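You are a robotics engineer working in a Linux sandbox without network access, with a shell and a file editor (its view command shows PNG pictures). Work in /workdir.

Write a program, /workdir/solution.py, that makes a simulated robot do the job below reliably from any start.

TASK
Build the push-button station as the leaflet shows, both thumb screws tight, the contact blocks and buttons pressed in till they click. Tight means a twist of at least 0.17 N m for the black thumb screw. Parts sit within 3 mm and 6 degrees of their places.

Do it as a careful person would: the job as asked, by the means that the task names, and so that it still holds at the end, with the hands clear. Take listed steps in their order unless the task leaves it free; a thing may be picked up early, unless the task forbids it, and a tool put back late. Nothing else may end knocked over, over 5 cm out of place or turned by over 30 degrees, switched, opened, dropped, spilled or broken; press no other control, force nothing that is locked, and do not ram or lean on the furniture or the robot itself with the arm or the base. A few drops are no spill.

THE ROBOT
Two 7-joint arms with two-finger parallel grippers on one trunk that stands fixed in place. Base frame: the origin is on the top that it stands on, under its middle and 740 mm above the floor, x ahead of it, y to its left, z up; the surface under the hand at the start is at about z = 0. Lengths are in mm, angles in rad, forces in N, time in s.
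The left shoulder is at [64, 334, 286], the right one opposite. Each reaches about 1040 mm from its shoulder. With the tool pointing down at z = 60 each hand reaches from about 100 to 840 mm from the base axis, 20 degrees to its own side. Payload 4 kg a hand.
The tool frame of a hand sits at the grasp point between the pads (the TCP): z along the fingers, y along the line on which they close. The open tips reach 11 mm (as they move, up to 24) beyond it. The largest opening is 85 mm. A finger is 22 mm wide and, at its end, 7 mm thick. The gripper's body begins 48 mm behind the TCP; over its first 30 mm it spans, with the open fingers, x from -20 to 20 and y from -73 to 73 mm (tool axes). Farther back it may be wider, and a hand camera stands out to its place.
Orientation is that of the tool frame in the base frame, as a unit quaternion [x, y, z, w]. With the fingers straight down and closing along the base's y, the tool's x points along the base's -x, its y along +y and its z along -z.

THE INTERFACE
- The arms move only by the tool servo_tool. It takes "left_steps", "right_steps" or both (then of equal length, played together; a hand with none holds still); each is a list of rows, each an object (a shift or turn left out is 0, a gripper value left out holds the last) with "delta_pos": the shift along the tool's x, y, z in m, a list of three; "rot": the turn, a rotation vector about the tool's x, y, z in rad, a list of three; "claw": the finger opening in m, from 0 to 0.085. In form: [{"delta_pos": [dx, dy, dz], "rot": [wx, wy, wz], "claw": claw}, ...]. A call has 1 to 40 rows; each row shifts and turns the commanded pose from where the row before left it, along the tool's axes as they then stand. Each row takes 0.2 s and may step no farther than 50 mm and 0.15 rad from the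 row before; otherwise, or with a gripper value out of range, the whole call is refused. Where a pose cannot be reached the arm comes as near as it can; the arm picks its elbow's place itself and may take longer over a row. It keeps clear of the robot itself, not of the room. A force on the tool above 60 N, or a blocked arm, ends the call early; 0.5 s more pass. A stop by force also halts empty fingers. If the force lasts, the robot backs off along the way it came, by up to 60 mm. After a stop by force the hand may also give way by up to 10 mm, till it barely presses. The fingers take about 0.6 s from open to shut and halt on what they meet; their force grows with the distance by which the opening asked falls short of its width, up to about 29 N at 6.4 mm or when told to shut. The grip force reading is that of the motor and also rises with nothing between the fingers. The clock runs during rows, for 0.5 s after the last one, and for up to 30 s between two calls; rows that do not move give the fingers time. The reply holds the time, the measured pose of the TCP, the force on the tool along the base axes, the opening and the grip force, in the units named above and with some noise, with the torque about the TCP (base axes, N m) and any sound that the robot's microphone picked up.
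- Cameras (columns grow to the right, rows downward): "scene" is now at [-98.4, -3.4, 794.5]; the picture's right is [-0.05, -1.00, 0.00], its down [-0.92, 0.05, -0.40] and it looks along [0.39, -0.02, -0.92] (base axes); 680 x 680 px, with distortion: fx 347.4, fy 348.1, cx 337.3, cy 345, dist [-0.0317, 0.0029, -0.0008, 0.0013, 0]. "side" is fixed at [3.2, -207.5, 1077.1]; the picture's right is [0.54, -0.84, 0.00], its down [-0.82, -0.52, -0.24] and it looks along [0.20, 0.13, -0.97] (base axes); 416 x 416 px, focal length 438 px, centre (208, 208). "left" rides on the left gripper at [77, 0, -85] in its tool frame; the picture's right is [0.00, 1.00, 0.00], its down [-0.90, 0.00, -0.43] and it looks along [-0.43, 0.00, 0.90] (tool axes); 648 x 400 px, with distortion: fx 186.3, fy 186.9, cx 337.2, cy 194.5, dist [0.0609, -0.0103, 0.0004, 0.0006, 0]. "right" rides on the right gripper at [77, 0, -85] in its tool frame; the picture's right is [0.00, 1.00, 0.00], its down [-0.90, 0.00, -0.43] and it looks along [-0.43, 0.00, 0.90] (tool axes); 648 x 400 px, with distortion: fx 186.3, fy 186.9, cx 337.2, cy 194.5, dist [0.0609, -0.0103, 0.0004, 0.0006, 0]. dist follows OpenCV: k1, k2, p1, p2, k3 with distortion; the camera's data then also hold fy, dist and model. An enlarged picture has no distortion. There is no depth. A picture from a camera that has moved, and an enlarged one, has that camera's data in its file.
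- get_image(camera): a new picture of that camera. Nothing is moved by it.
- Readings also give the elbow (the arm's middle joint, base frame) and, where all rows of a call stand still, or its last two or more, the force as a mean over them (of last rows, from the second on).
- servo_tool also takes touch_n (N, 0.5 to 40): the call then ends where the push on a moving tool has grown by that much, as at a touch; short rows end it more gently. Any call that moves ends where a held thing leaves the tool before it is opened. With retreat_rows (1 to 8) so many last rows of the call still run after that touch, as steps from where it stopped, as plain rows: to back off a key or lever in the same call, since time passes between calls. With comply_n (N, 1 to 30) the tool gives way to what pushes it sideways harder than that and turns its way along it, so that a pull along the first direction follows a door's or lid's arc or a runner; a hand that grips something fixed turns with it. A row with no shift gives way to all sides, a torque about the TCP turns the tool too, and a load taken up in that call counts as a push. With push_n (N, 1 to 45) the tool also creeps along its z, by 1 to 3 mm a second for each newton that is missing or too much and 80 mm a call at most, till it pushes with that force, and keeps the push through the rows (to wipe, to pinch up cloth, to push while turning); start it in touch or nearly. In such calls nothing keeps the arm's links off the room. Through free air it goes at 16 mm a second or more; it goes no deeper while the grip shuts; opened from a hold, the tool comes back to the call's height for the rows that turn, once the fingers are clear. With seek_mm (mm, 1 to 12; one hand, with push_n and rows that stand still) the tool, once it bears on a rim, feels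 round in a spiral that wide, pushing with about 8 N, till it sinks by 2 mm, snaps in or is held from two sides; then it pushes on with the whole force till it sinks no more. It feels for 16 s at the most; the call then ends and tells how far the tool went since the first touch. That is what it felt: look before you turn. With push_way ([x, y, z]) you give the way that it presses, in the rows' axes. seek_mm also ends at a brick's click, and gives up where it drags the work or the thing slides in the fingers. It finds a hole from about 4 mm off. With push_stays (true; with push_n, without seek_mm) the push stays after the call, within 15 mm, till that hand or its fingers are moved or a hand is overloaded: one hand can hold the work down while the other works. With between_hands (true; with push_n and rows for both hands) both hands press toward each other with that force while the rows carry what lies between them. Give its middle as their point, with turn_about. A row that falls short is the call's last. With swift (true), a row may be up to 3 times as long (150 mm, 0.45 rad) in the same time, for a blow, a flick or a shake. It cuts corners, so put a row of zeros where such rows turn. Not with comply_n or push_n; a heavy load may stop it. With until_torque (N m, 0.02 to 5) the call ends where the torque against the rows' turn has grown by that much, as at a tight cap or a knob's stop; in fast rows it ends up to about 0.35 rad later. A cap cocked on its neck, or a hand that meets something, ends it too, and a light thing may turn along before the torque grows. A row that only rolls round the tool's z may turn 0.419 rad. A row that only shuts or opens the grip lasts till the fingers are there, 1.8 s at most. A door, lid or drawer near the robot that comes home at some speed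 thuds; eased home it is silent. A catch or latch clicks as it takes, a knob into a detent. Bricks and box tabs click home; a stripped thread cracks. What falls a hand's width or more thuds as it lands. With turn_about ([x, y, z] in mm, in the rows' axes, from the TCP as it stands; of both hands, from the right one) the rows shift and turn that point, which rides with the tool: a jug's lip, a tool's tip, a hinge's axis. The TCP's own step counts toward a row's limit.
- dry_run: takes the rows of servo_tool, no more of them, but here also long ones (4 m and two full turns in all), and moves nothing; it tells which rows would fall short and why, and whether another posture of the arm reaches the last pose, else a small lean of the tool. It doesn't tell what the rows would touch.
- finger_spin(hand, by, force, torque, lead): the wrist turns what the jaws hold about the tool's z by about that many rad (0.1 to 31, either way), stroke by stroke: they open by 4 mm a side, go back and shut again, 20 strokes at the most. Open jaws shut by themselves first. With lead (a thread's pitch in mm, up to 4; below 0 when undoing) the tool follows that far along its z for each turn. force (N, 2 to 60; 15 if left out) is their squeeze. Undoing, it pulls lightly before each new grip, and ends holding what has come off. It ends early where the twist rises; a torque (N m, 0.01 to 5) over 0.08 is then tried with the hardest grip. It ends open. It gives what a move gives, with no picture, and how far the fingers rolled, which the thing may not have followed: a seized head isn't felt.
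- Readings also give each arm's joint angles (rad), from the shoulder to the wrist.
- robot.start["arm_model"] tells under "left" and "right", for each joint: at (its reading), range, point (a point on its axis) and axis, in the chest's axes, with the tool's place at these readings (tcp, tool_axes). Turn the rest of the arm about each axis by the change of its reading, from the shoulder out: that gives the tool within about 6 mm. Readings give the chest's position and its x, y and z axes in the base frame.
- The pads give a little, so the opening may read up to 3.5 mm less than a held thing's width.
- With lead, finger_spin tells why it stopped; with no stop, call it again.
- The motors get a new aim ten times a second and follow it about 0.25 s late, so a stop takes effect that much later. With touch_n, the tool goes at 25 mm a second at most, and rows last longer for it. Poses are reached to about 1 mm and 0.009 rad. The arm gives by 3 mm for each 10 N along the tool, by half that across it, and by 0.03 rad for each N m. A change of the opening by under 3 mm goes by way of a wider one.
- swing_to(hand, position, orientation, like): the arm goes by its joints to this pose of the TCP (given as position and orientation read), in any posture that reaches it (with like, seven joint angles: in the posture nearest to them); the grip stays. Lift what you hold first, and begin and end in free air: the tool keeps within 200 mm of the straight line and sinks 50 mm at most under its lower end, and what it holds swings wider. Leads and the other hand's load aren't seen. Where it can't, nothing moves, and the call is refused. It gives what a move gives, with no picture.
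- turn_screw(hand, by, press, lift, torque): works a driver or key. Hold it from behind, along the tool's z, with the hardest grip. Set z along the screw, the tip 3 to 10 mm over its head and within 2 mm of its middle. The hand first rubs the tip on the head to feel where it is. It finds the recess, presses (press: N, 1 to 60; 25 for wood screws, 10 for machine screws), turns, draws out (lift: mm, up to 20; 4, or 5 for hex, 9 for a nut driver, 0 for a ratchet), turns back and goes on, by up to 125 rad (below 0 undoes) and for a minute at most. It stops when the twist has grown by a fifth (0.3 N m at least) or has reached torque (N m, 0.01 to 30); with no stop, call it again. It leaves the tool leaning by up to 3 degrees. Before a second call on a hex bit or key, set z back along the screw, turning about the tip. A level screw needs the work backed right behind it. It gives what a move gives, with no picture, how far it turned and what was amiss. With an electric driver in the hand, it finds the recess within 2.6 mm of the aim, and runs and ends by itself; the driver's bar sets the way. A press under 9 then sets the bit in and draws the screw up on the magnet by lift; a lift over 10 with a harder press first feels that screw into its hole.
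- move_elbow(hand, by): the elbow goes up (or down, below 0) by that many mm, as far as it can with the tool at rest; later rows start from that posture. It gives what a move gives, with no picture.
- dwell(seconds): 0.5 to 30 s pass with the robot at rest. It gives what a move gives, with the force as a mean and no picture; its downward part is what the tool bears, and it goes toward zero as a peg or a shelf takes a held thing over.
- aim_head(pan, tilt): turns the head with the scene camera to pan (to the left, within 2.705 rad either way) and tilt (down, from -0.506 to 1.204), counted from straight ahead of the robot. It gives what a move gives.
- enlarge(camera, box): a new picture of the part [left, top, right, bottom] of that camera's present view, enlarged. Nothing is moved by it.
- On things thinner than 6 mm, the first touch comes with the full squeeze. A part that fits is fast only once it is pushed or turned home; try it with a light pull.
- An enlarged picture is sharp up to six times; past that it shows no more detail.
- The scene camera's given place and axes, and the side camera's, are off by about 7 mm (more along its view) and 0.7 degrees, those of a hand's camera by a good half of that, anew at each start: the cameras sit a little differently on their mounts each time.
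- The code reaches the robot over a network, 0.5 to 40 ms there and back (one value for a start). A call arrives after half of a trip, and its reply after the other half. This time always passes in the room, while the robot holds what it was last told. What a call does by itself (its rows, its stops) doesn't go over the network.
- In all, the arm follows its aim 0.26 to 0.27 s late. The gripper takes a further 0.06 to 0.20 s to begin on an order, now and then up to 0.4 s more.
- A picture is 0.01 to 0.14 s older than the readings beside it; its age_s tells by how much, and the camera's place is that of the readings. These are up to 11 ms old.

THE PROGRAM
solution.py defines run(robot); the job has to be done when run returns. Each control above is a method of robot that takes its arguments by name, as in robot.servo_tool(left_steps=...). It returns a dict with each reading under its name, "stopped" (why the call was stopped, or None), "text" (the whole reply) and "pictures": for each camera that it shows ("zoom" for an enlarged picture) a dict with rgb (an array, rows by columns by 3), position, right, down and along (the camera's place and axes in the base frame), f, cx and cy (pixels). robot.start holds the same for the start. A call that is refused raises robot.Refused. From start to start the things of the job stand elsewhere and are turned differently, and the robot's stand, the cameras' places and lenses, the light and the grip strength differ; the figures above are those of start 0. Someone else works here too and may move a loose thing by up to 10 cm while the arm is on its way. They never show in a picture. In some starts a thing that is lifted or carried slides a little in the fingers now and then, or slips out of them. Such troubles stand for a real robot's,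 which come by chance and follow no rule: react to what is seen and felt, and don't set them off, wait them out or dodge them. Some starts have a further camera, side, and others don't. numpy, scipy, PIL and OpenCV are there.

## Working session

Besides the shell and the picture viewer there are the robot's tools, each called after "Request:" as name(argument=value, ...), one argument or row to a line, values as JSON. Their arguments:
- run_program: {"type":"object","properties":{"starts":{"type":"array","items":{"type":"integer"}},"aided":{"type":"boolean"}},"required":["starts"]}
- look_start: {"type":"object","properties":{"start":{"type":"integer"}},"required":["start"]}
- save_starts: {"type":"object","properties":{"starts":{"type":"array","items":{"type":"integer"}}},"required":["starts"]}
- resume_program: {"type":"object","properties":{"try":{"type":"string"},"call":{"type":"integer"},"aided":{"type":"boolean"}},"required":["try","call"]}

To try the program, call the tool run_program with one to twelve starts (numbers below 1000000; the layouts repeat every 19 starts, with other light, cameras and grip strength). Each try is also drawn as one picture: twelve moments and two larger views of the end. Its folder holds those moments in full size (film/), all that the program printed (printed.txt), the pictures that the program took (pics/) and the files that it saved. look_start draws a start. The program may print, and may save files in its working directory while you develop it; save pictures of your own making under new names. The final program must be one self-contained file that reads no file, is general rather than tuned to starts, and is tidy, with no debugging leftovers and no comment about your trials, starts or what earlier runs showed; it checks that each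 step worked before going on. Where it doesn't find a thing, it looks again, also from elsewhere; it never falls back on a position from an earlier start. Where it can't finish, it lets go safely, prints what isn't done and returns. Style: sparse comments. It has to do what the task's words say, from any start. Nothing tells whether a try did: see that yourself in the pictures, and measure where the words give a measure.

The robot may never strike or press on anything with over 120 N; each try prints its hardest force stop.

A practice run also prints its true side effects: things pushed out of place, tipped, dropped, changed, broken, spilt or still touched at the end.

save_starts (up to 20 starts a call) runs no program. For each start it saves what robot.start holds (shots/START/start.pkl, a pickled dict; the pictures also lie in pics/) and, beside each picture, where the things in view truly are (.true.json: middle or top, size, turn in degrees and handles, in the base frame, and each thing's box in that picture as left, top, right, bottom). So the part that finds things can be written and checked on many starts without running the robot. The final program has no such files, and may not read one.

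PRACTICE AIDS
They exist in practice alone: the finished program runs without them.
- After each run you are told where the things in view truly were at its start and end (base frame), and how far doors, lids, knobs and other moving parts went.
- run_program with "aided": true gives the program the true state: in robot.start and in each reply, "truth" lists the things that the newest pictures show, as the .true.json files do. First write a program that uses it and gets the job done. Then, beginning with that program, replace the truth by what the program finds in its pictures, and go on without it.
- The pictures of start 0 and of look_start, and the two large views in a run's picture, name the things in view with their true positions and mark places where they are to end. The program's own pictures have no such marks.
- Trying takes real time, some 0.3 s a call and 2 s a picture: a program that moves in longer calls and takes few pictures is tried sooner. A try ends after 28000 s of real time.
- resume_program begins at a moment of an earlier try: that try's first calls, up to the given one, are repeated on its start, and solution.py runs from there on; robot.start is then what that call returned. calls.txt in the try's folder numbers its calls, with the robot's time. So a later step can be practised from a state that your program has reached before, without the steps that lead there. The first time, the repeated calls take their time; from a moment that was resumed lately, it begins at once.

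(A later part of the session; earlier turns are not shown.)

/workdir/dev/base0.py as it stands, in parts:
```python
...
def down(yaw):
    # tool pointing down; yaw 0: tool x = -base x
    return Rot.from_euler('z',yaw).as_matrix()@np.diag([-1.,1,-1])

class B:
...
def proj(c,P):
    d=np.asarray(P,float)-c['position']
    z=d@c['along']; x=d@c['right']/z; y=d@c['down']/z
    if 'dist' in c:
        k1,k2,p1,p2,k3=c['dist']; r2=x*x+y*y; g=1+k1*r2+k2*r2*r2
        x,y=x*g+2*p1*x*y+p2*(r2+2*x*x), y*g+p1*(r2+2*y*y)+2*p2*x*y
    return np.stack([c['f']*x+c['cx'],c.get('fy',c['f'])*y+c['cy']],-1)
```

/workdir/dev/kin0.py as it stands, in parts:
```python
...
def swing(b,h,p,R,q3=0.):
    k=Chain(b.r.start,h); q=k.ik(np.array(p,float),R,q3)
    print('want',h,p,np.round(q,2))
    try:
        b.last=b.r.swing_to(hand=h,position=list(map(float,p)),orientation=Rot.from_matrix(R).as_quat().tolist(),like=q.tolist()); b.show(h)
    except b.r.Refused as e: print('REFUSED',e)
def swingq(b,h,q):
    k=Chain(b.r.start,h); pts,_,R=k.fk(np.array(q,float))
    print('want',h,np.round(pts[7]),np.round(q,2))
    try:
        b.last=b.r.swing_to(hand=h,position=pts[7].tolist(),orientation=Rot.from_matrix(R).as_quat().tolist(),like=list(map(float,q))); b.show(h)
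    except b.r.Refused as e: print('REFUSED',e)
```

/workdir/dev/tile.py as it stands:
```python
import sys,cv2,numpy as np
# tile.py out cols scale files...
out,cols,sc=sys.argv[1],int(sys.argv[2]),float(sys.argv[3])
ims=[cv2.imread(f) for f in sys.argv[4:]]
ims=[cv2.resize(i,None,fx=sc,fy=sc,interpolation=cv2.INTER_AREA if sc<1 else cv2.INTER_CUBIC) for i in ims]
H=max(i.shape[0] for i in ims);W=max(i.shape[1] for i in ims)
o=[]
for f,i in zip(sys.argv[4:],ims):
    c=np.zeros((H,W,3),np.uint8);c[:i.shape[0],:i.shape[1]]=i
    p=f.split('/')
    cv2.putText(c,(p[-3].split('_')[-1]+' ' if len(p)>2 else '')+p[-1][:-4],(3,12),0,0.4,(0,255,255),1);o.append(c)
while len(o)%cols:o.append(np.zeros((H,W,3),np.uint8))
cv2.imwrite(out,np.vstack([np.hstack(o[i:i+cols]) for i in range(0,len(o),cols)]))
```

Request:
run_program(
  starts=[4],
)

```text
start 4: the program ran to its end; ended at 43 s after 20 calls; force stops 0; side effects: none; picture: runs/007_start4/film.png
truly, at the start (base frame, mm): station box middle [304.0, -60.0, 25.0], turned -90.0 degrees; station cover middle [406.0, 142.0, 16.0], turned -94.0 degrees; green legend plate middle [260.0, -307.0, 22.0], turned -90.0 degrees; red legend plate middle [260.0, -375.0, 22.0], turned -90.0 degrees; blue legend plate middle [260.0, -239.0, 22.0], turned -90.0 degrees; green contact block middle [368.0, 303.0, 27.0], turned 164.0 degrees; red contact block middle [338.0, 150.0, 27.0], turned -45.0 degrees; green contact block middle [266.0, 352.0, 17.0], turned 154.0 degrees; black thumb screw middle [313.0, 346.0, 16.0], turned 70.0 degrees; black thumb screw middle [249.0, 269.0, 26.0], turned -174.0 degrees; green push button middle [332.0, -348.0, 27.0], turned 71.0 degrees; red push button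 middle [294.0, -448.0, 25.0], turned 85.0 degrees; blue push button middle [192.0, -91.0, 17.0], turned 134.0 degrees; button station leaflet middle [587.0, -48.0, 133.0], turned -87.0 degrees; contact board middle [319.0, 200.0, 13.0], turned -90.0 degrees; button board middle [314.0, -308.0, 16.0], turned -90.0 degrees
truly, at the end (base frame, mm): station box middle [304.0, -60.0, 25.0], turned -90.0 degrees; station cover middle [406.0, 142.0, 16.0], turned -94.0 degrees; green legend plate middle [260.0, -307.0, 22.0], turned -90.0 degrees; red legend plate middle [260.0, -375.0, 22.0], turned -90.0 degrees; blue legend plate middle [260.0, -239.0, 22.0], turned -90.0 degrees; green contact block middle [368.0, 303.0, 27.0], turned 164.0 degrees; red contact block middle [338.0, 150.0, 27.0], turned -45.0 degrees; green contact block middle [266.0, 352.0, 17.0], turned 154.0 degrees; black thumb screw middle [313.0, 346.0, 16.0], turned 70.0 degrees; black thumb screw middle [249.0, 269.0, 26.0], turned -174.0 degrees; green push button middle [332.0, -348.0, 27.0], turned 71.0 degrees; red push button middle [294.0, -448.0, 25.0], turned 85.0 degrees; blue push button middle [192.0, -91.0, 17.0], turned 134.0 degrees; contact board middle [319.0, 200.0, 13.0], turned -90.0 degrees; button board middle [314.0, -308.0, 16.0], turned -90.0 degrees
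_elbow: [68.4, -333.3, 707.6]
want right [300, -250, 200] [ 0.32  0.02  0.    2.23  0.    0.89 -0.32]
time: 32.7 | right_position: [300.0, -250.1, 199.4] | right_orientation: [1.0, 0.0, 0.002, 0.002] | right_ft_force: [-0.4, -0.6, 0.0] | right_torque: [0.01, 0.04, -0.05] | right_width: 85.2 | right_grip_force: 0.1 | right_joint angles: [0.274, 0.021, -0.049, 2.229, 0.007, 0.89, -0.326] | right_elbow: [68.7, -334.7, 706.4]
time: 34.3 | right_position: [300.0, -250.1, 199.3] | right_orientation: [1.0, 0.0, 0.002, 0.002] | right_ft_force: [-0.4, 0.3, 0.4] | right_mean force: [0.0, -0.02, -0.1] | right_torque: [0.01, -0.01, 0.02] | right_width: 45.4 | right_grip_force: 0.0 | right_joint angles: [0.276, 0.021, -0.049, 2.229, 0.007, 0.89, -0.326] | right_elbow: [68.7, -334.7, 706.4] | right joints allow a turn about the tool's z of: [2.618, -3.316]
time: 35.7 | right_position: [300.0, -250.1, 199.3] | right_orientation: [1.0, 0.0, 0.001, 0.002] | right_ft_force: [-0.5, -0.8, -0.5] | right_mean force: [0.23, -0.07, 0.01] | right_torque: [0.01, 0.0, -0.04] | right_width: 19.7 | right_grip_force: 0.1 | right_joint angles: [0.276, 0.021, -0.049, 2.229, 0.007, 0.89, -0.326] | right_elbow: [68.7, -334.7, 706.4] | right joints allow a turn about the tool's z of: [2.618, -3.316]
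time: 37.1 | right_position: [300.0, -250.1, 199.3] | right_orientation: [1.0, 0.0, 0.002, 0.002] | right_ft_force: [0.4, 0.1, -0.3] | right_mean force: [-0.04, 0.03, 0.28] | right_torque: [-0.03, -0.02, -0.03] | right_width: 0.1 | right_grip_force: 18.9 | right_joint angles: [0.276, 0.021, -0.049, 2.229, 0.007, 0.89, -0.326] | right_elbow: [68.7, -334.7, 706.4] | right joints allow a turn about the tool's z of: [2.618, -3.316]
want right [350, -300, 400] [ 0.1  -0.05  0.    1.61 -0.    1.58 -0.1 ]
time: 39.9 | right_position: [350.3, -300.3, 400.6] | right_orientation: [1.0, 0.0, 0.0, 0.0] | right_ft_force: [-0.8, 0.1, -0.6] | right_torque: [0.0, 0.02, 0.0] | right_width: 0.1 | right_grip_force: 18.7 | right_joint angles: [0.168, -0.054, 0.065, 1.613, 0.003, 1.585, -0.103] | right_elbow: [40.0, -340.6, 704.0]
want left [200, 200, 250] [-0.34  0.26  0.    2.31 -0.58  1.42 -0.37]
time: 42.7 | left_position: [199.3, 200.2, 250.3] | left_orientation: [0.762, 0.455, -0.398, 0.235] | left_ft_force: [-0.2, -0.5, -0.3] | left_torque: [0.0, -0.01, 0.02] | left_width: 85.3 | left_grip_force: 0.0 | left_joint angles: [-0.319, 0.258, 0.035, 2.316, -0.583, 1.422, -0.365] | left_elbow: [160.7, 369.1, 693.1]
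```

```bash
cd /workdir; grep -o "^want.*\|REFUSED.*\|time: [0-9.]*\|[a-z]*_position: [^|]*\|joint angles: [^|]*" runs/007_start4/printed.txt | head -22 | paste - - - - | cut -c1-220; ls runs/007_start4/pics/*.png; cd runs/007_start4/pics; python3 /workdir/dev/tile.py /workdir/v/a.png 3 1 $(ls *.png | grep -v "^000\|scene")
```

```text
want left [150, 680, 400] [-1.32  0.11  0.    1.44  0.    1.59  0.02]	time: 7.6	left_position: [149.8, 679.9, 400.5] 	joint angles: [-1.29, 0.11, 0.04, 1.442, -0.007, 1.59, 0.033] 
want right [ 449. -328.  727.] [ 0.  -0.3  0.   1.2  0.   1.2  0. ]	time: 15.7	right_position: [449.0, -328.3, 727.2] 	joint angles: [-0.014, -0.3, -0.009, 1.199, -0.005, 1.199, -0.002] 
want right [350, -250, 200] [ 0.26  0.13  0.    2.11  0.    0.91 -1.83]	time: 21.8	right_position: [350.3, -250.4, 199.6] 	joint angles: [0.278, 0.127, 0.017, 2.11, -0.003, 0.904, -1.826] 
want left [300, 60, 300] [-0.04  0.18  0.    2.41 -1.29  1.22 -0.6 ]	time: 26.2	left_position: [299.6, 60.3, 299.9] 	joint angles: [-0.077, 0.18, -0.038, 2.405, -1.286, 1.211, -0.6] 
want right [300, -250, 200] [ 0.32  0.02  0.    2.23  0.    0.89 -1.89]	time: 27.4	right_position: [299.9, -250.2, 200.6] 	joint angles: [0.307, 0.016, -0.009, 2.231, 0.0, 0.892, -1.883] 
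want right [300, -250, 200] [ 0.32  0.02  0.    2.23  0.    0.89 -0.32]	time: 32.7		
runs/007_start4/pics/000_left.png
runs/007_start4/pics/000_right.png
runs/007_start4/pics/000_scene.png
runs/007_start4/pics/000_side.png
runs/007_start4/pics/005_scene.png
runs/007_start4/pics/009_left.png
runs/007_start4/pics/012_zoom.png
runs/007_start4/pics/015_zoom.png
runs/007_start4/pics/017_zoom.png
runs/007_start4/pics/019_zoom.png
runs/007_start4/pics/021_zoom.png
runs/007_start4/pics/025_left.png
runs/007_start4/pics/026_zoom.png
```

View /workdir/v/a.png

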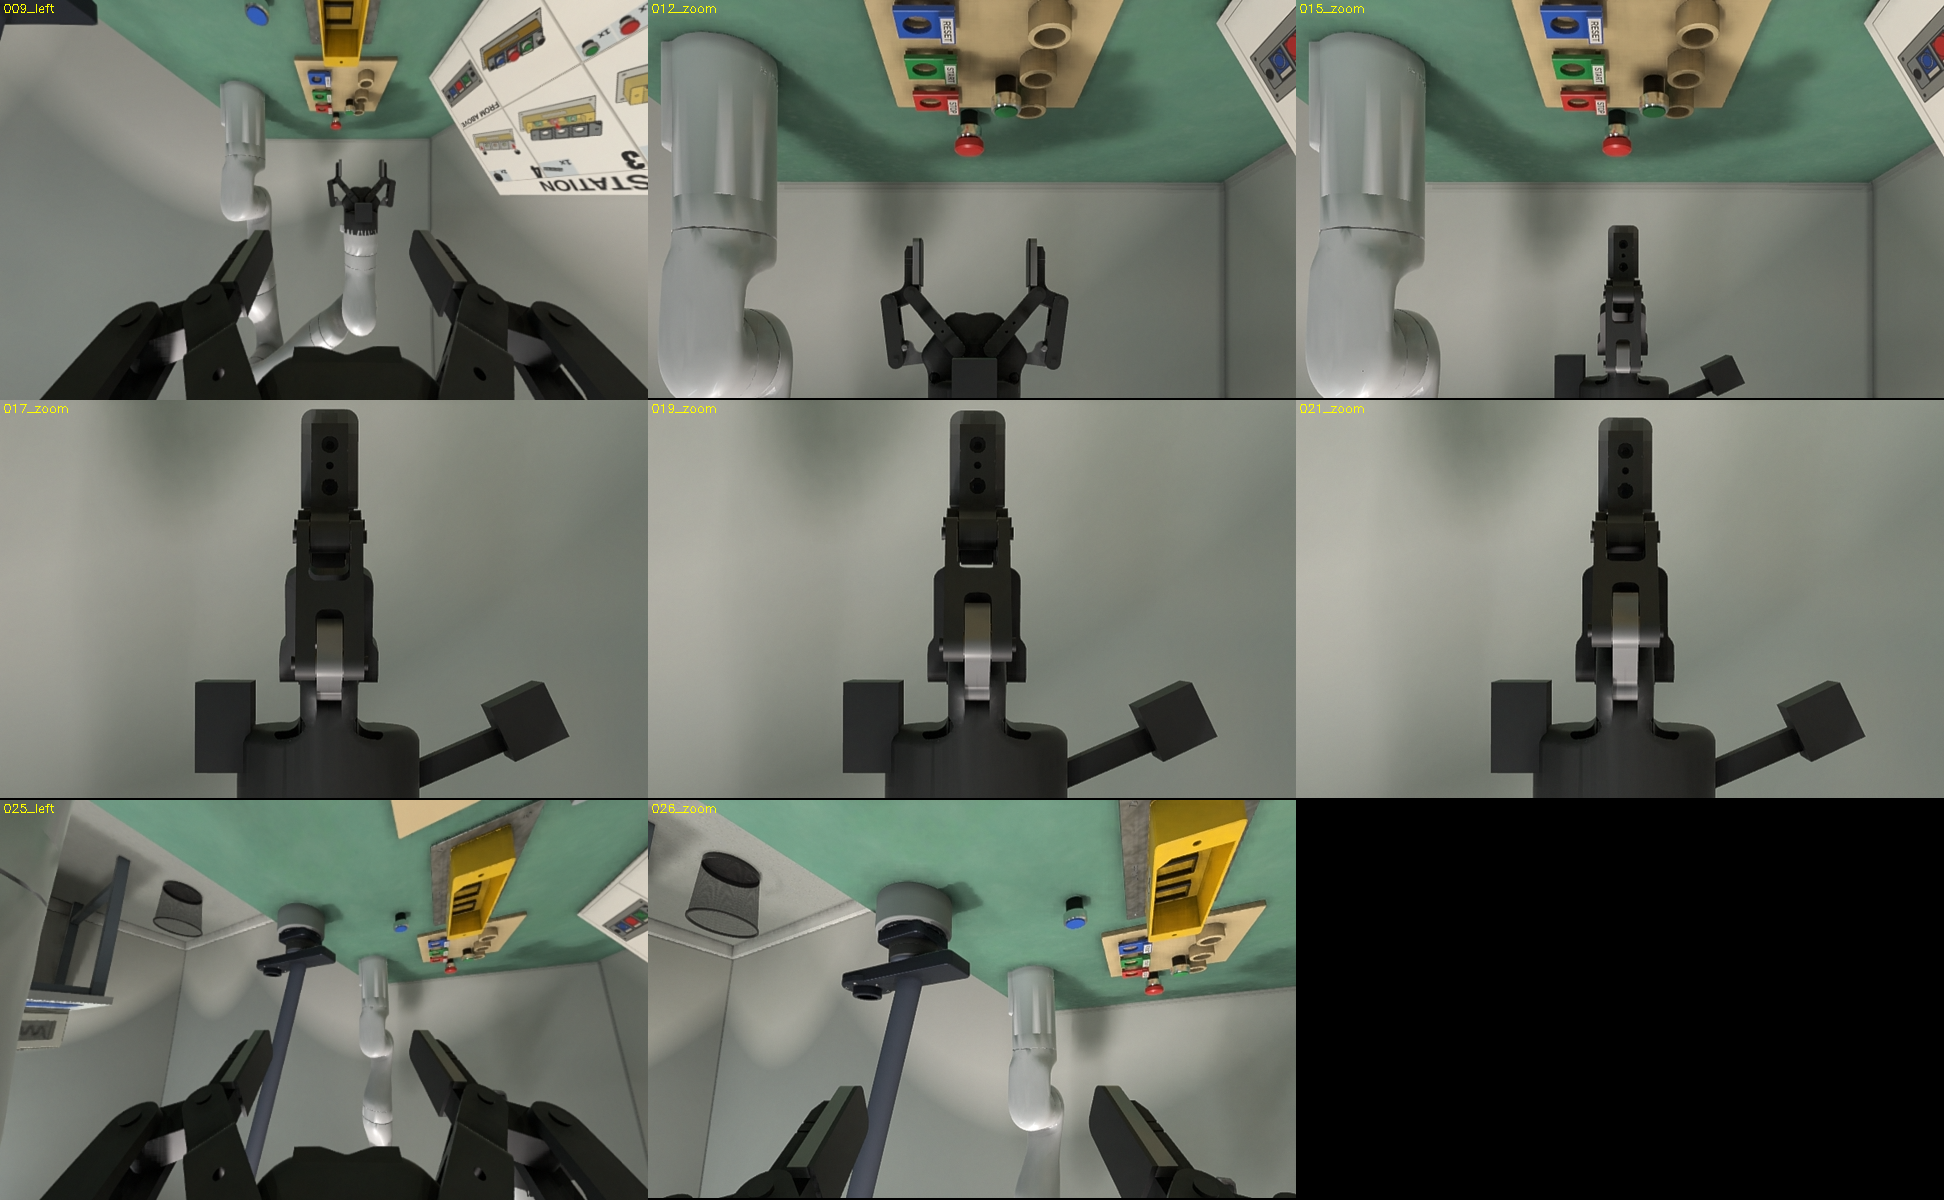

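```bash
cd /workdir; cat > dev/grid.py <<'E'
import json,cv2,numpy as np,sys
sys.path.insert(0,'dev')
from base0 import *
def load(run,n):
    import glob
    f=glob.glob(f'runs/{run}/pics/{n:03d}_*.json')[0]
    c={k:(np.array(v) if isinstance(v,list) else v) for k,v in json.load(open(f)).items()}
    c['rgb']=cv2.imread(f[:-5]+'.png')[:,:,::-1].copy(); return c
def rect(c,O,u,v,ur,vr,s=3,step=10,gain=1):
    a=np.arange(ur[0],ur[1],1/s);b=np.arange(vr[1],vr[0],-1/s)
    P=np.array(O,float)+a[None,:,None]*np.array(u)+b[:,None,None]*np.array(v)
    uv=proj(c,P).astype(np.float32)
    im=cv2.remap(c['rgb'][:,:,::-1].copy(),uv[...,0],uv[...,1],cv2.INTER_CUBIC)
    im=(255*(im/255.)**gain).astype(np.uint8)
    o=im.copy()
    for x in range(int(np.ceil(ur[0]/step))*step,ur[1],step):
        X=int((x-ur[0])*s);cv2.line(o,(X,0),(X,len(b)),(0,0,255),1)
        if x%(2*step)==0: cv2.putText(im,str(x),(X-8,10),0,.35,(0,255,255),1)
    for y in range(int(np.ceil(vr[0]/step))*step,vr[1],step):
        Y=int((vr[1]-y)*s);cv2.line(o,(0,Y),(len(a),Y),(0,0,255),1)
        if y%(2*step)==0: cv2.putText(im,str(y),(0,Y+3),0,.35,(0,255,255),1)
    return cv2.addWeighted(im,.8,o,.2,0)
if __name__=='__main__':
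    r='007_start4'
    a=rect(load(r,12),[300,-250,200],[1,0,0],[0,0,1],(-100,100),(-40,130),gain=.6)
    b=rect(load(r,19),[300,-250,200],[1,0,0],[0,0,1],(-90,110),(-40,130),gain=.6)
    c=rect(load(r,26),[0,0,0],[1,0,0],[0,0,1],(-200,200),(-20,320),s=1.5,step=20)
    cv2.imwrite('v/a.png',np.hstack([a,b,c]))
E
python3 dev/grid.py
```

```text
(no output)
```

View /workdir/v/a.png

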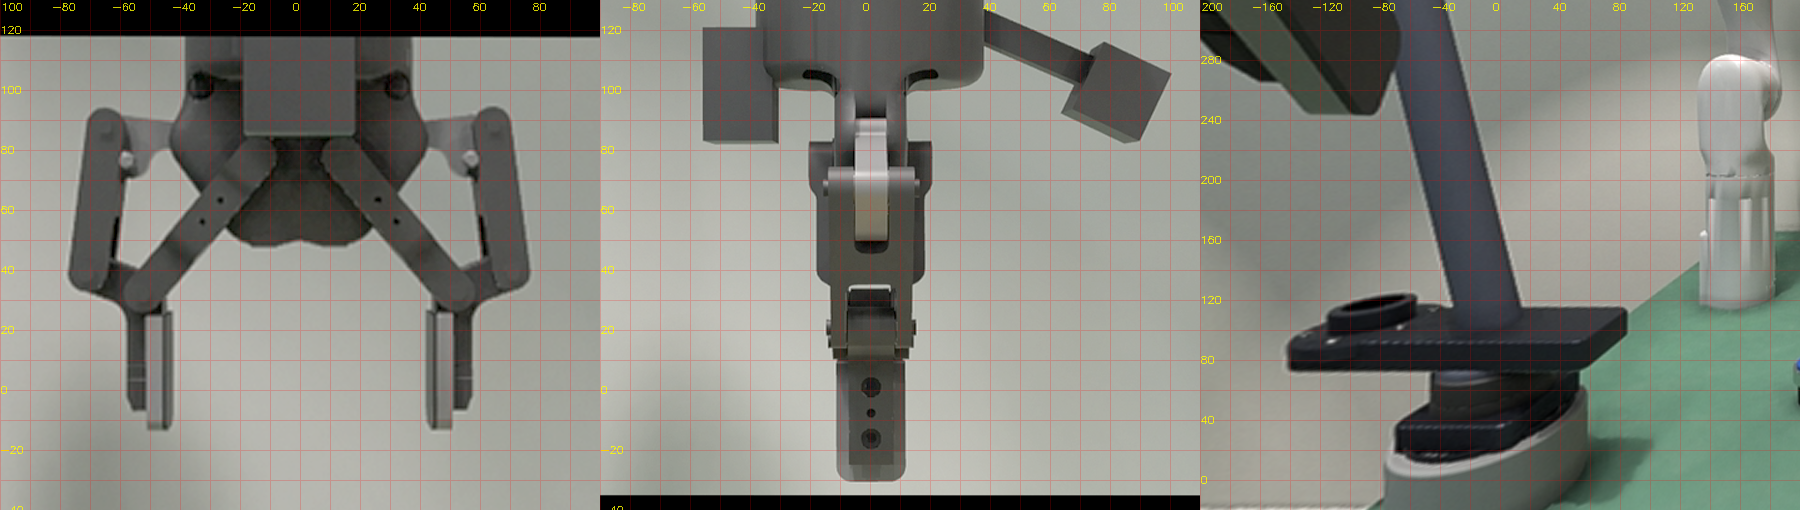

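```bash
cd /workdir; cat > dev/ba0.py <<'E'
import sys; sys.path.insert(0,'dev')
from grid import *
from scipy.optimize import least_squares
r='006_start4'
obs={7:{'hR':(65,188),'hL':(598,189),'iFR':(79,91),'c1':(555,93),'c2':(579,131),'iBL':(546,270),'iBR':(116,269)},
 19:{'hL':(64,190),'hR':(596,185),'iBL':(78,92),'iBR':(585,88),'iFR':(546,266),'c1':(145,271),'c2':(110,242)},
 12:{'hR':(69,206),'hL':(591,206)},25:{'hL':(70,208),'hR':(594,201)},17:{'hL':(329,377)},
 8:{'hR':(133,185),'iBR':(247,371)},10:{'hL':(545,186),'iBL':(428,371),'c2':(503,57)},20:{'hR':(547,183),'iFR':(432,373)},22:{'hL':(131,186),'c1':(316,376),'c2':(234,306)}}
names=sorted({k for o in obs.values() for k in o})
C={n:load(r,n) for n in obs}
def fix(c,d):
    A=np.array([c['right'],c['down'],c['along']]).T
    A2=A@Rot.from_rotvec(d[3:6]/1000).as_matrix()
    return dict(c,position=c['position']+A@d[:3],right=A2[:,0],down=A2[:,1],along=A2[:,2])
def res(x):
    P=dict(zip(names,np.c_[x[6:].reshape(-1,2),np.full(len(names),50.)]))
    return np.concatenate([proj(fix(C[n],x),P[k])-uv for n,o in obs.items() for k,uv in o.items()])
x=least_squares(res,np.r_[np.zeros(6),np.tile([304,-60],len(names))]).x
if __name__=='__main__':
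    print(np.round(x[:6],2),np.abs(res(x)).mean()); print(dict(zip(names,np.round(x[6:].reshape(-1,2)-[304,-60],2).tolist())))
    U,V=[0,-1,0],[1,0,0]
    a=rect(fix(load(r,7),x),[304,-60,50],U,V,(-110,110),(-40,40),s=5)
    b=rect(fix(load(r,19),x),[304,-60,12],U,V,(-110,110),(-40,40),s=5)
    t=np.radians(-94);U=np.array([np.cos(t),np.sin(t),0]);V=np.array([-np.sin(t),np.cos(t),0])
    cv2.imwrite('v/a.png',np.vstack([a,b]))
    def tri(o):
        return np.round(least_squares(lambda P:np.concatenate([proj(fix(load(r,n),x),P)-uv for n,uv in o.items()]),[304,-60,20.]).x-[304,-60,0],2)
    print('seat top corner',tri({9:(256,20),21:(407,334),12:(297,135)} if 0 else {9:(256,20),21:(407,334)}),tri({9:(420,20),21:(261,334)}),tri({9:(408,273),21:(254,91)}),tri({9:(259,273),21:(415,89)}))
    print('floor corner',tri({8:(344,333),20:(373,19)}),'plate',tri({7:(38,36),19:(552,304),12:(37,21)}),tri({7:(101,307),19:(618,34),25:(621,14)}))
E
python3 dev/ba0.py
```

```text
[-3.28  0.32  3.86  2.57  7.45 -1.22] 0.4792059492472035
{'c1': [-26.59, 67.31], 'c2': [-16.41, 77.48], 'hL': [-0.3, 88.26], 'hR': [-0.04, -85.91], 'iBL': [25.78, 77.49], 'iBR': [26.05, -75.22], 'iFR': [-26.26, -75.28]}
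seat top corner [-25.48 -12.69  12.36] [-25.78  15.23  10.11] [14.66 15.   11.73] [ 14.85 -13.03  10.76]
floor corner [ 26.62 -77.02   3.14] plate [ -51.47 -108.15    4.12] [  51.49 -107.94    4.44]
```

View /workdir/v/a.png

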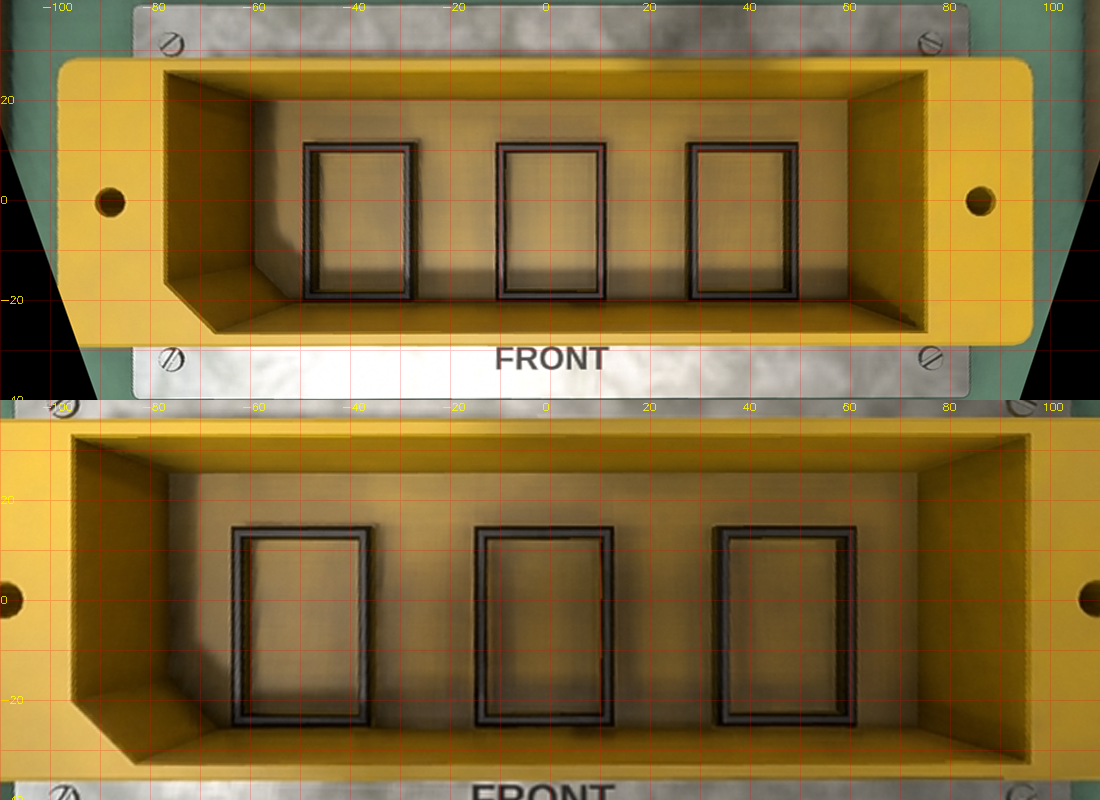

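```bash
cd /workdir; cat > dev/m1.py <<'E'
import sys; sys.path.insert(0,'dev')
from ba0 import *
def L(n):
    c=load(r,n)
    if n<44: c=fix(c,x); c['position']=c['position']-[0,1.0,0]
    return c
def tri(o,O,yaw=0):
    P=least_squares(lambda P:np.concatenate([proj(L(n),P)-uv for n,uv in o.items()]),np.array(O,float)).x-O
    return np.round(Rot.from_euler('z',-np.radians(yaw)).apply(P),2)
def at(n,uv,z,O,yaw=0):
    P=least_squares(lambda P:proj(L(n),[P[0],P[1],z])-uv,np.array(O[:2],float)).x
    return np.round(Rot.from_euler('z',-np.radians(yaw)).apply(np.r_[P,z]-O),2)
k=1944/1904
def T(X,Y): return ((X*k)%648,(Y*k)%398)
O=np.array([338,150,10.])
print('block top',[tri({32:T(*a),35:T(*b)},O,-45) for a,b in [((1644,2),(355,560)),((1763,147),(454,636)),((1575,343),(301,745)),((1455,218),(202,677))]])
print('plunger',[tri({32:T(*a),35:T(*b)},O,-45) for a,b in [((1608,127),(327,656)),((1657,183),(366,686)),((1608,237),(327,714)),((1559,182),(287,682))]])
print('screws',[tri({32:T(*a),35:T(*b)},O,-45) for a,b in [((1674,110),(380,625)),((1543,253),(273,702))]])
t=np.radians(-45);U=np.array([np.cos(t),np.sin(t),0]);V=np.array([-np.sin(t),np.cos(t),0]);Z=[0,0,1]
ims=[rect(L(35),O-U*11,V,Z,(-25,25),(-5,40),s=8,step=5,gain=.6)]
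O=np.array([192,-91,0.])
ims.append(rect(L(39),O+[0,15,0],[1,0,0],Z,(-25,25),(-5,40),s=8,step=5,gain=.6))
ims.append(rect(L(37),O+[0,0,34],[1,0,0],[0,1,0],(-25,25),(-22,23),s=8,step=5,gain=.6))
O=np.array([313,346,0.])
ims.append(rect(L(42),O+[0,-11.5,0],[1,0,0],Z,(-25,25),(-5,40),s=8,step=5,gain=.5))
O=np.array([260,-307,17.])
ims2=[rect(L(47),O+[0,0,4],[0,-1,0],[1,0,0],(-25,25),(-27,28),s=8,step=5),rect(L(47),O+[0,0,10],[0,-1,0],[1,0,0],(-25,25),(-27,28),s=8,step=5)]
O=np.array([294,-448,0.])
ims2+=[rect(L(59),O+[0,17,0],[1,0,0],Z,(-25,25),(-2,53),s=8,step=5,gain=.6),rect(L(54),O+[0,0,49],[1,0,0],[0,1,0],(-25,25),(-27,28),s=8,step=5)]
O=np.array([406,142,16.])
o={'hR':((48,164),None)}
t=np.radians(-94);U=np.array([np.cos(t),np.sin(t),0]);V=np.array([-np.sin(t),np.cos(t),0])
pts=[tri({28:T(*a),30:T(*b)},O,-94) for a,b in [((171,153),(807,197)),((326,165),(958,207)),((481,177),(1108,216)),((261,85),(893,165)),((402,96),(1030,173)),((381,274),(1012,277)),((259,270),(893,268))]]
print('cover',pts)
pts=np.array(pts);c0=pts[:3].mean(0);n=np.linalg.svd(pts[3:]-pts[3:].mean(0))[2][2];n*=np.sign(n[2]);print(n)
Rz=Rot.from_euler('z',t).as_matrix();n=Rz@n;U=Rz@(pts[2]-pts[0]);U*=-np.sign(U[1]);U/=np.linalg.norm(U);V=np.cross(n,U);V/=np.linalg.norm(V)
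ims3=rect(L(28),O+Rz@c0,U,V,(-100,100),(-30,40),s=8,step=5)
cv2.imwrite('v/a.png',np.vstack([np.hstack(ims),np.hstack(ims2),ims3]))
E
python3 dev/m1.py
```

```text
block top [array([ 10.48, -17.  ,  27.92]), array([-11.15, -17.01,  27.86]), array([-11.18,  16.51,  27.97]), array([10.51, 16.45, 28.01])]
plunger [array([ 3.95, -4.5 , 33.32]), array([-4.52, -4.46, 33.49]), array([-4.67,  4.04, 33.32]), array([ 3.95,  3.94, 32.75])]
screws [array([ -0.28, -11.69,  29.41]), array([-0.25, 11.42, 29.28])]
cover [array([48.25, -5.45,  4.16]), array([ 0.38, -5.52,  5.66]), array([-47.76,  -5.62,   6.82]), array([ 20.83, -23.87,   8.47]), array([-19.67, -24.04,   9.41]), array([-20.93,  25.89,   5.21]), array([20.67, 28.03,  1.69])]
[0.05131143 0.10824831 0.99279879]
```

View /workdir/v/a.png

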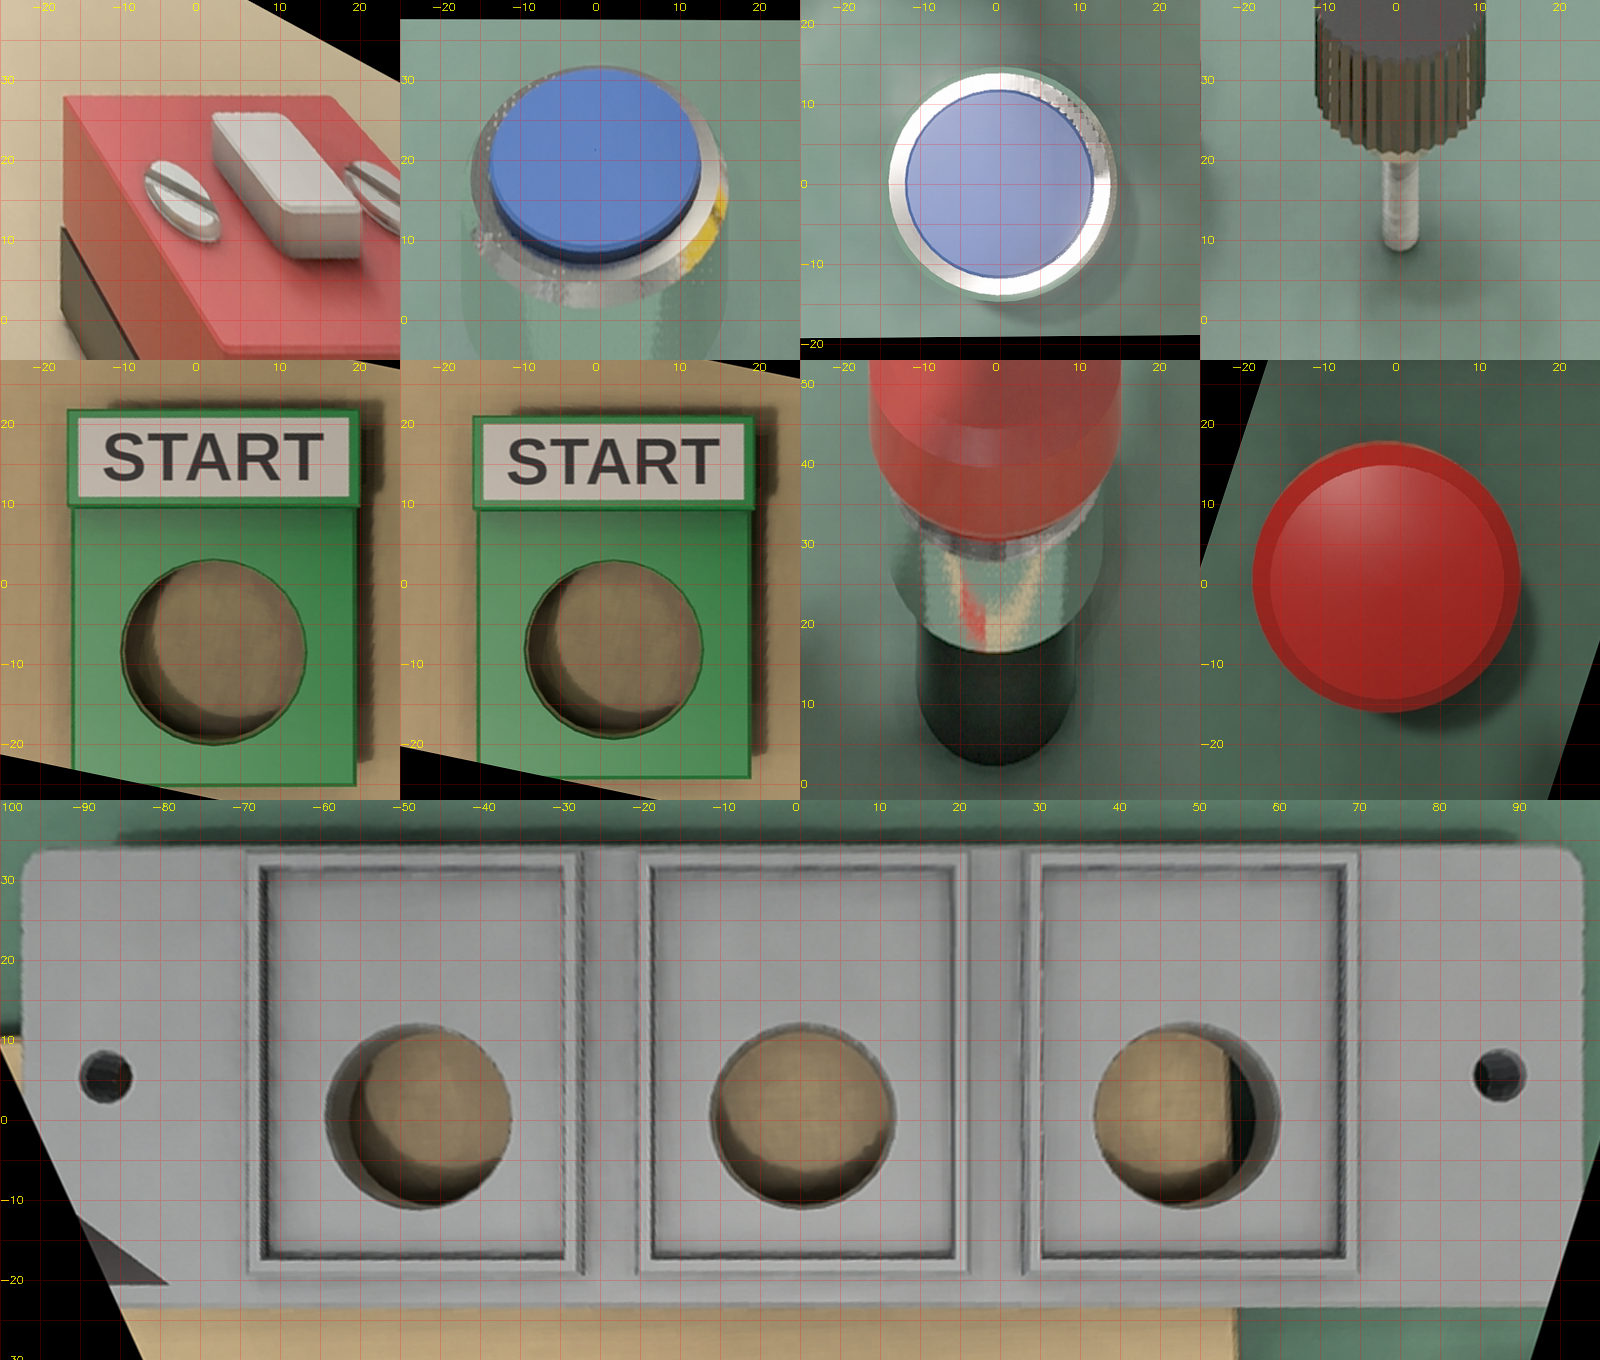

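```bash
cd /workdir; cat dev/base0.py dev/kin0.py > solution.py; cat >> solution.py <<'E'
def run(robot):
    b=B(robot)
    def P(tag,r,h='left'):
        b.last=r
        print(tag,r['time'],r[h+'_position'],r[h+'_orientation'],r[h+'_ft_force'],r.get(h+'_mean force'),r[h+'_width'],r['stopped'],[k for k in r if not k.startswith(('left','right','chest','head','time','text','stopped','pictures'))])
    swingq(b,'right',[0,-.3,0,1.2,0,1.2,0])
    swing(b,'left',[180,60,150],down(np.pi))
    P('dwell',robot.dwell(seconds=.5)); P('dwell',robot.dwell(seconds=1))
    z=robot.enlarge(camera='left',box=[0,0,648,400]); print(z['text'],z.keys(),{k:v for k,v in z['pictures']['zoom'].items() if k!='rgb'})
    z=robot.get_image(camera='left'); print(z['text'],z.keys())
    S=lambda rows,**k: robot.servo_tool(left_steps=rows,**k)
    P('down80',S([{'delta_pos':[0,0,.04]}]*2)); P('still',S([{}]));P('still',S([{}]));P('still',S([{}]*5))
    P('x1',S([{'delta_pos':[.001,0,0]}])); P('still',S([{}]))
    P('y.3',S([{'delta_pos':[0,.0003,0]}])); P('still',S([{}]))
    P('y20',S([{'delta_pos':[0,.01,0]}]*2)); P('still',S([{}]))
    P('rz.01',S([{'rot':[0,0,.01]}])); P('still',S([{}]))
    P('rz.3',S([{'rot':[0,0,-.155]}]*2)); P('still',S([{}]))
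    P('down',S([{'delta_pos':[0,0,.015]}]*2))
    for w in (85,70,58,45,30,22,12,0):
        P('w',S([{'claw':w/1000}]*2))
        P(f'touch{w}',S([{'delta_pos':[0,0,.002]}]*20,touch_n=2)); P('  still',S([{}]*2))
        P('up',S([{'delta_pos':[0,0,-.012]}]))
    P('touch',S([{'delta_pos':[0,0,.001]}]*20,touch_n=2))
    P('push',S([{}]*15,push_n=20)); P('still',S([{}]*2)); P('up',S([{'delta_pos':[0,0,-.02]}]))
    P('touch',S([{'delta_pos':[0,0,.002]}]*20,touch_n=20)); P('still',S([{}]*2)); P('up',S([{'delta_pos':[0,0,-.02]}]))
    print(b.last['text'])
E
```

```text
(no output)
```

Request:
run_program(
  starts=[4],
)

```text
start 4: the program ran to its end; ended at 88 s after 60 calls; force stops 0; side effects: none; picture: runs/008_start4/film.png
truly, at the start (base frame, mm): station box middle [304.0, -60.0, 25.0], turned -90.0 degrees; station cover middle [406.0, 142.0, 16.0], turned -94.0 degrees; green legend plate middle [260.0, -307.0, 22.0], turned -90.0 degrees; red legend plate middle [260.0, -375.0, 22.0], turned -90.0 degrees; blue legend plate middle [260.0, -239.0, 22.0], turned -90.0 degrees; green contact block middle [368.0, 303.0, 27.0], turned 164.0 degrees; red contact block middle [338.0, 150.0, 27.0], turned -45.0 degrees; green contact block middle [266.0, 352.0, 17.0], turned 154.0 degrees; black thumb screw middle [313.0, 346.0, 16.0], turned 70.0 degrees; black thumb screw middle [249.0, 269.0, 26.0], turned -174.0 degrees; green push button middle [332.0, -348.0, 27.0], turned 71.0 degrees; red push button middle [294.0, -448.0, 25.0], turned 85.0 degrees; blue push button middle [192.0, -91.0, 17.0], turned 134.0 degrees; button station leaflet middle [587.0, -48.0, 133.0], turned -87.0 degrees; contact board middle [319.0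, 200.0, 13.0], turned -90.0 degrees; button board middle [314.0, -308.0, 16.0], turned -90.0 degrees
truly, at the end (base frame, mm): station box middle [304.0, -60.0, 25.0], turned -90.0 degrees; station cover middle [406.0, 142.0, 16.0], turned -94.0 degrees; green legend plate middle [260.0, -307.0, 22.0], turned -90.0 degrees; red legend plate middle [260.0, -375.0, 22.0], turned -90.0 degrees; blue legend plate middle [260.0, -239.0, 22.0], turned -90.0 degrees; green contact block middle [368.0, 303.0, 27.0], turned 164.0 degrees; red contact block middle [338.0, 150.0, 27.0], turned -45.0 degrees; green contact block middle [266.0, 352.0, 17.0], turned 154.0 degrees; black thumb screw middle [313.0, 346.0, 16.0], turned 70.0 degrees; black thumb screw middle [249.0, 269.0, 26.0], turned -174.0 degrees; green push button middle [332.0, -348.0, 27.0], turned 71.0 degrees; red push button middle [294.0, -448.0, 25.0], turned 85.0 degrees; blue push button middle [192.0, -91.0, 17.0], turned 134.0 degrees; contact board middle [319.0, 200.0, 13.0], turned -90.0 degrees; button board middle [314.0, -308.0, 16.0], turned -90.0 degrees; button station leaflet middle [587.0, -48.0, 133.0], turned -87.0 degrees
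9, 0.149, 0.0, 0.001] [-0.2, 1.0, 0.3] [-0.05, 0.12, 0.28] 12.3 None []
up 70.2 [180.7, 39.2, 36.5] [0.989, 0.149, 0.0, 0.002] [0.9, -0.4, -0.1] None 12.3 None []
w 71.3 [180.6, 39.0, 36.5] [0.989, 0.149, 0.0, 0.002] [0.0, 0.4, 0.2] [0.07, -0.22, 0.01] 0.0 None []
touch0 73.7 [180.7, 39.1, 23.9] [0.989, 0.149, 0.0, 0.001] [0.2, 0.3, 0.1] None 0.0 stopped in row 9 (left hand): the force on the tool changed by as much as was asked; the commanded pose now lies on the row's line, as far along as the tool got []
  still 74.6 [180.7, 39.1, 23.9] [0.989, 0.149, 0.0, 0.001] [0.6, 0.1, 0.3] [-0.28, 0.01, 0.41] 0.0 None []
up 75.4 [180.9, 40.7, 36.3] [0.989, 0.149, 0.0, 0.002] [0.3, -0.4, 0.1] None 0.0 None []
touch 78.4 [180.4, 39.9, 23.9] [0.989, 0.149, 0.0, 0.001] [0.9, -0.7, -0.2] None 0.0 stopped in row 12 (left hand): the force on the tool changed by as much as was asked; the commanded pose now lies on the row's line, as far along as the tool got []
push 81.9 [180.4, 39.9, 23.8] [0.989, 0.149, 0.0, 0.002] [0.0, 2.7, 18.2] [-1.1, 3.09, 19.23] 0.0 None []
still 82.9 [180.4, 39.9, 23.8] [0.989, 0.149, 0.0, 0.002] [-0.8, 3.0, 19.1] [-0.93, 3.02, 18.66] 0.0 None []
up 83.6 [180.7, 40.7, 37.2] [0.989, 0.149, 0.0, 0.001] [0.7, 0.1, 0.3] None 0.0 None []
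touch 86.5 [180.4, 40.2, 23.8] [0.989, 0.149, 0.0, 0.001] [-1.1, 0.0, 1.2] None 0.0 stopped in row 11 (left hand): the force on the tool changed by as much as was asked; the commanded pose now lies on the row's line, as far along as the tool got []
still 87.4 [180.7, 40.1, 23.8] [0.989, 0.149, 0.0, 0.002] [-0.4, -0.4, 0.3] [0.02, -0.1, 0.54] 0.0 None []
up 88.2 [180.8, 39.6, 44.2] [0.989, 0.149, 0.0, 0.002] [0.4, 0.8, 0.0] None 0.0 None []
time: 88.2
left_position: [180.8, 39.6, 44.2]
left_orientation: [0.989, 0.149, 0.0, 0.002]
left_ft_force: [0.4, 0.8, 0.0]
left_torque: [0.0, -0.03, -0.01]
left_width: 0.0
left_grip_force: 17.5
left_joint angles: [1.23, 0.52, 0.077, 2.286, -0.117, 0.333, -1.353]
left_elbow: [135.7, 136.3, 650.1]
right_position: [448.8, -328.0, 727.2]
right_orientation: [0.868, 0.001, 0.497, 0.002]
right_ft_force: [0.5, 0.1, -0.4]
right_torque: [0.0, -0.03, 0.0]
right_width: 85.2
right_grip_force: 0.1
right_joint angles: [-0.023, -0.298, -0.016, 1.196, -0.007, 1.204, 0.007]
right_elbow: [-64.9, -330.3, 689.9]
left joints allow a turn about the tool's z of: [5.934, -2.618]
chest position: [-0.1, 0.1, 285.8]
chest axes: [[1.0, 0.0, 0.0], [0.0, 1.0, 0.0], [0.0, 0.0, 1.0]]
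head pan, tilt: [-0.061, 1.019]
```

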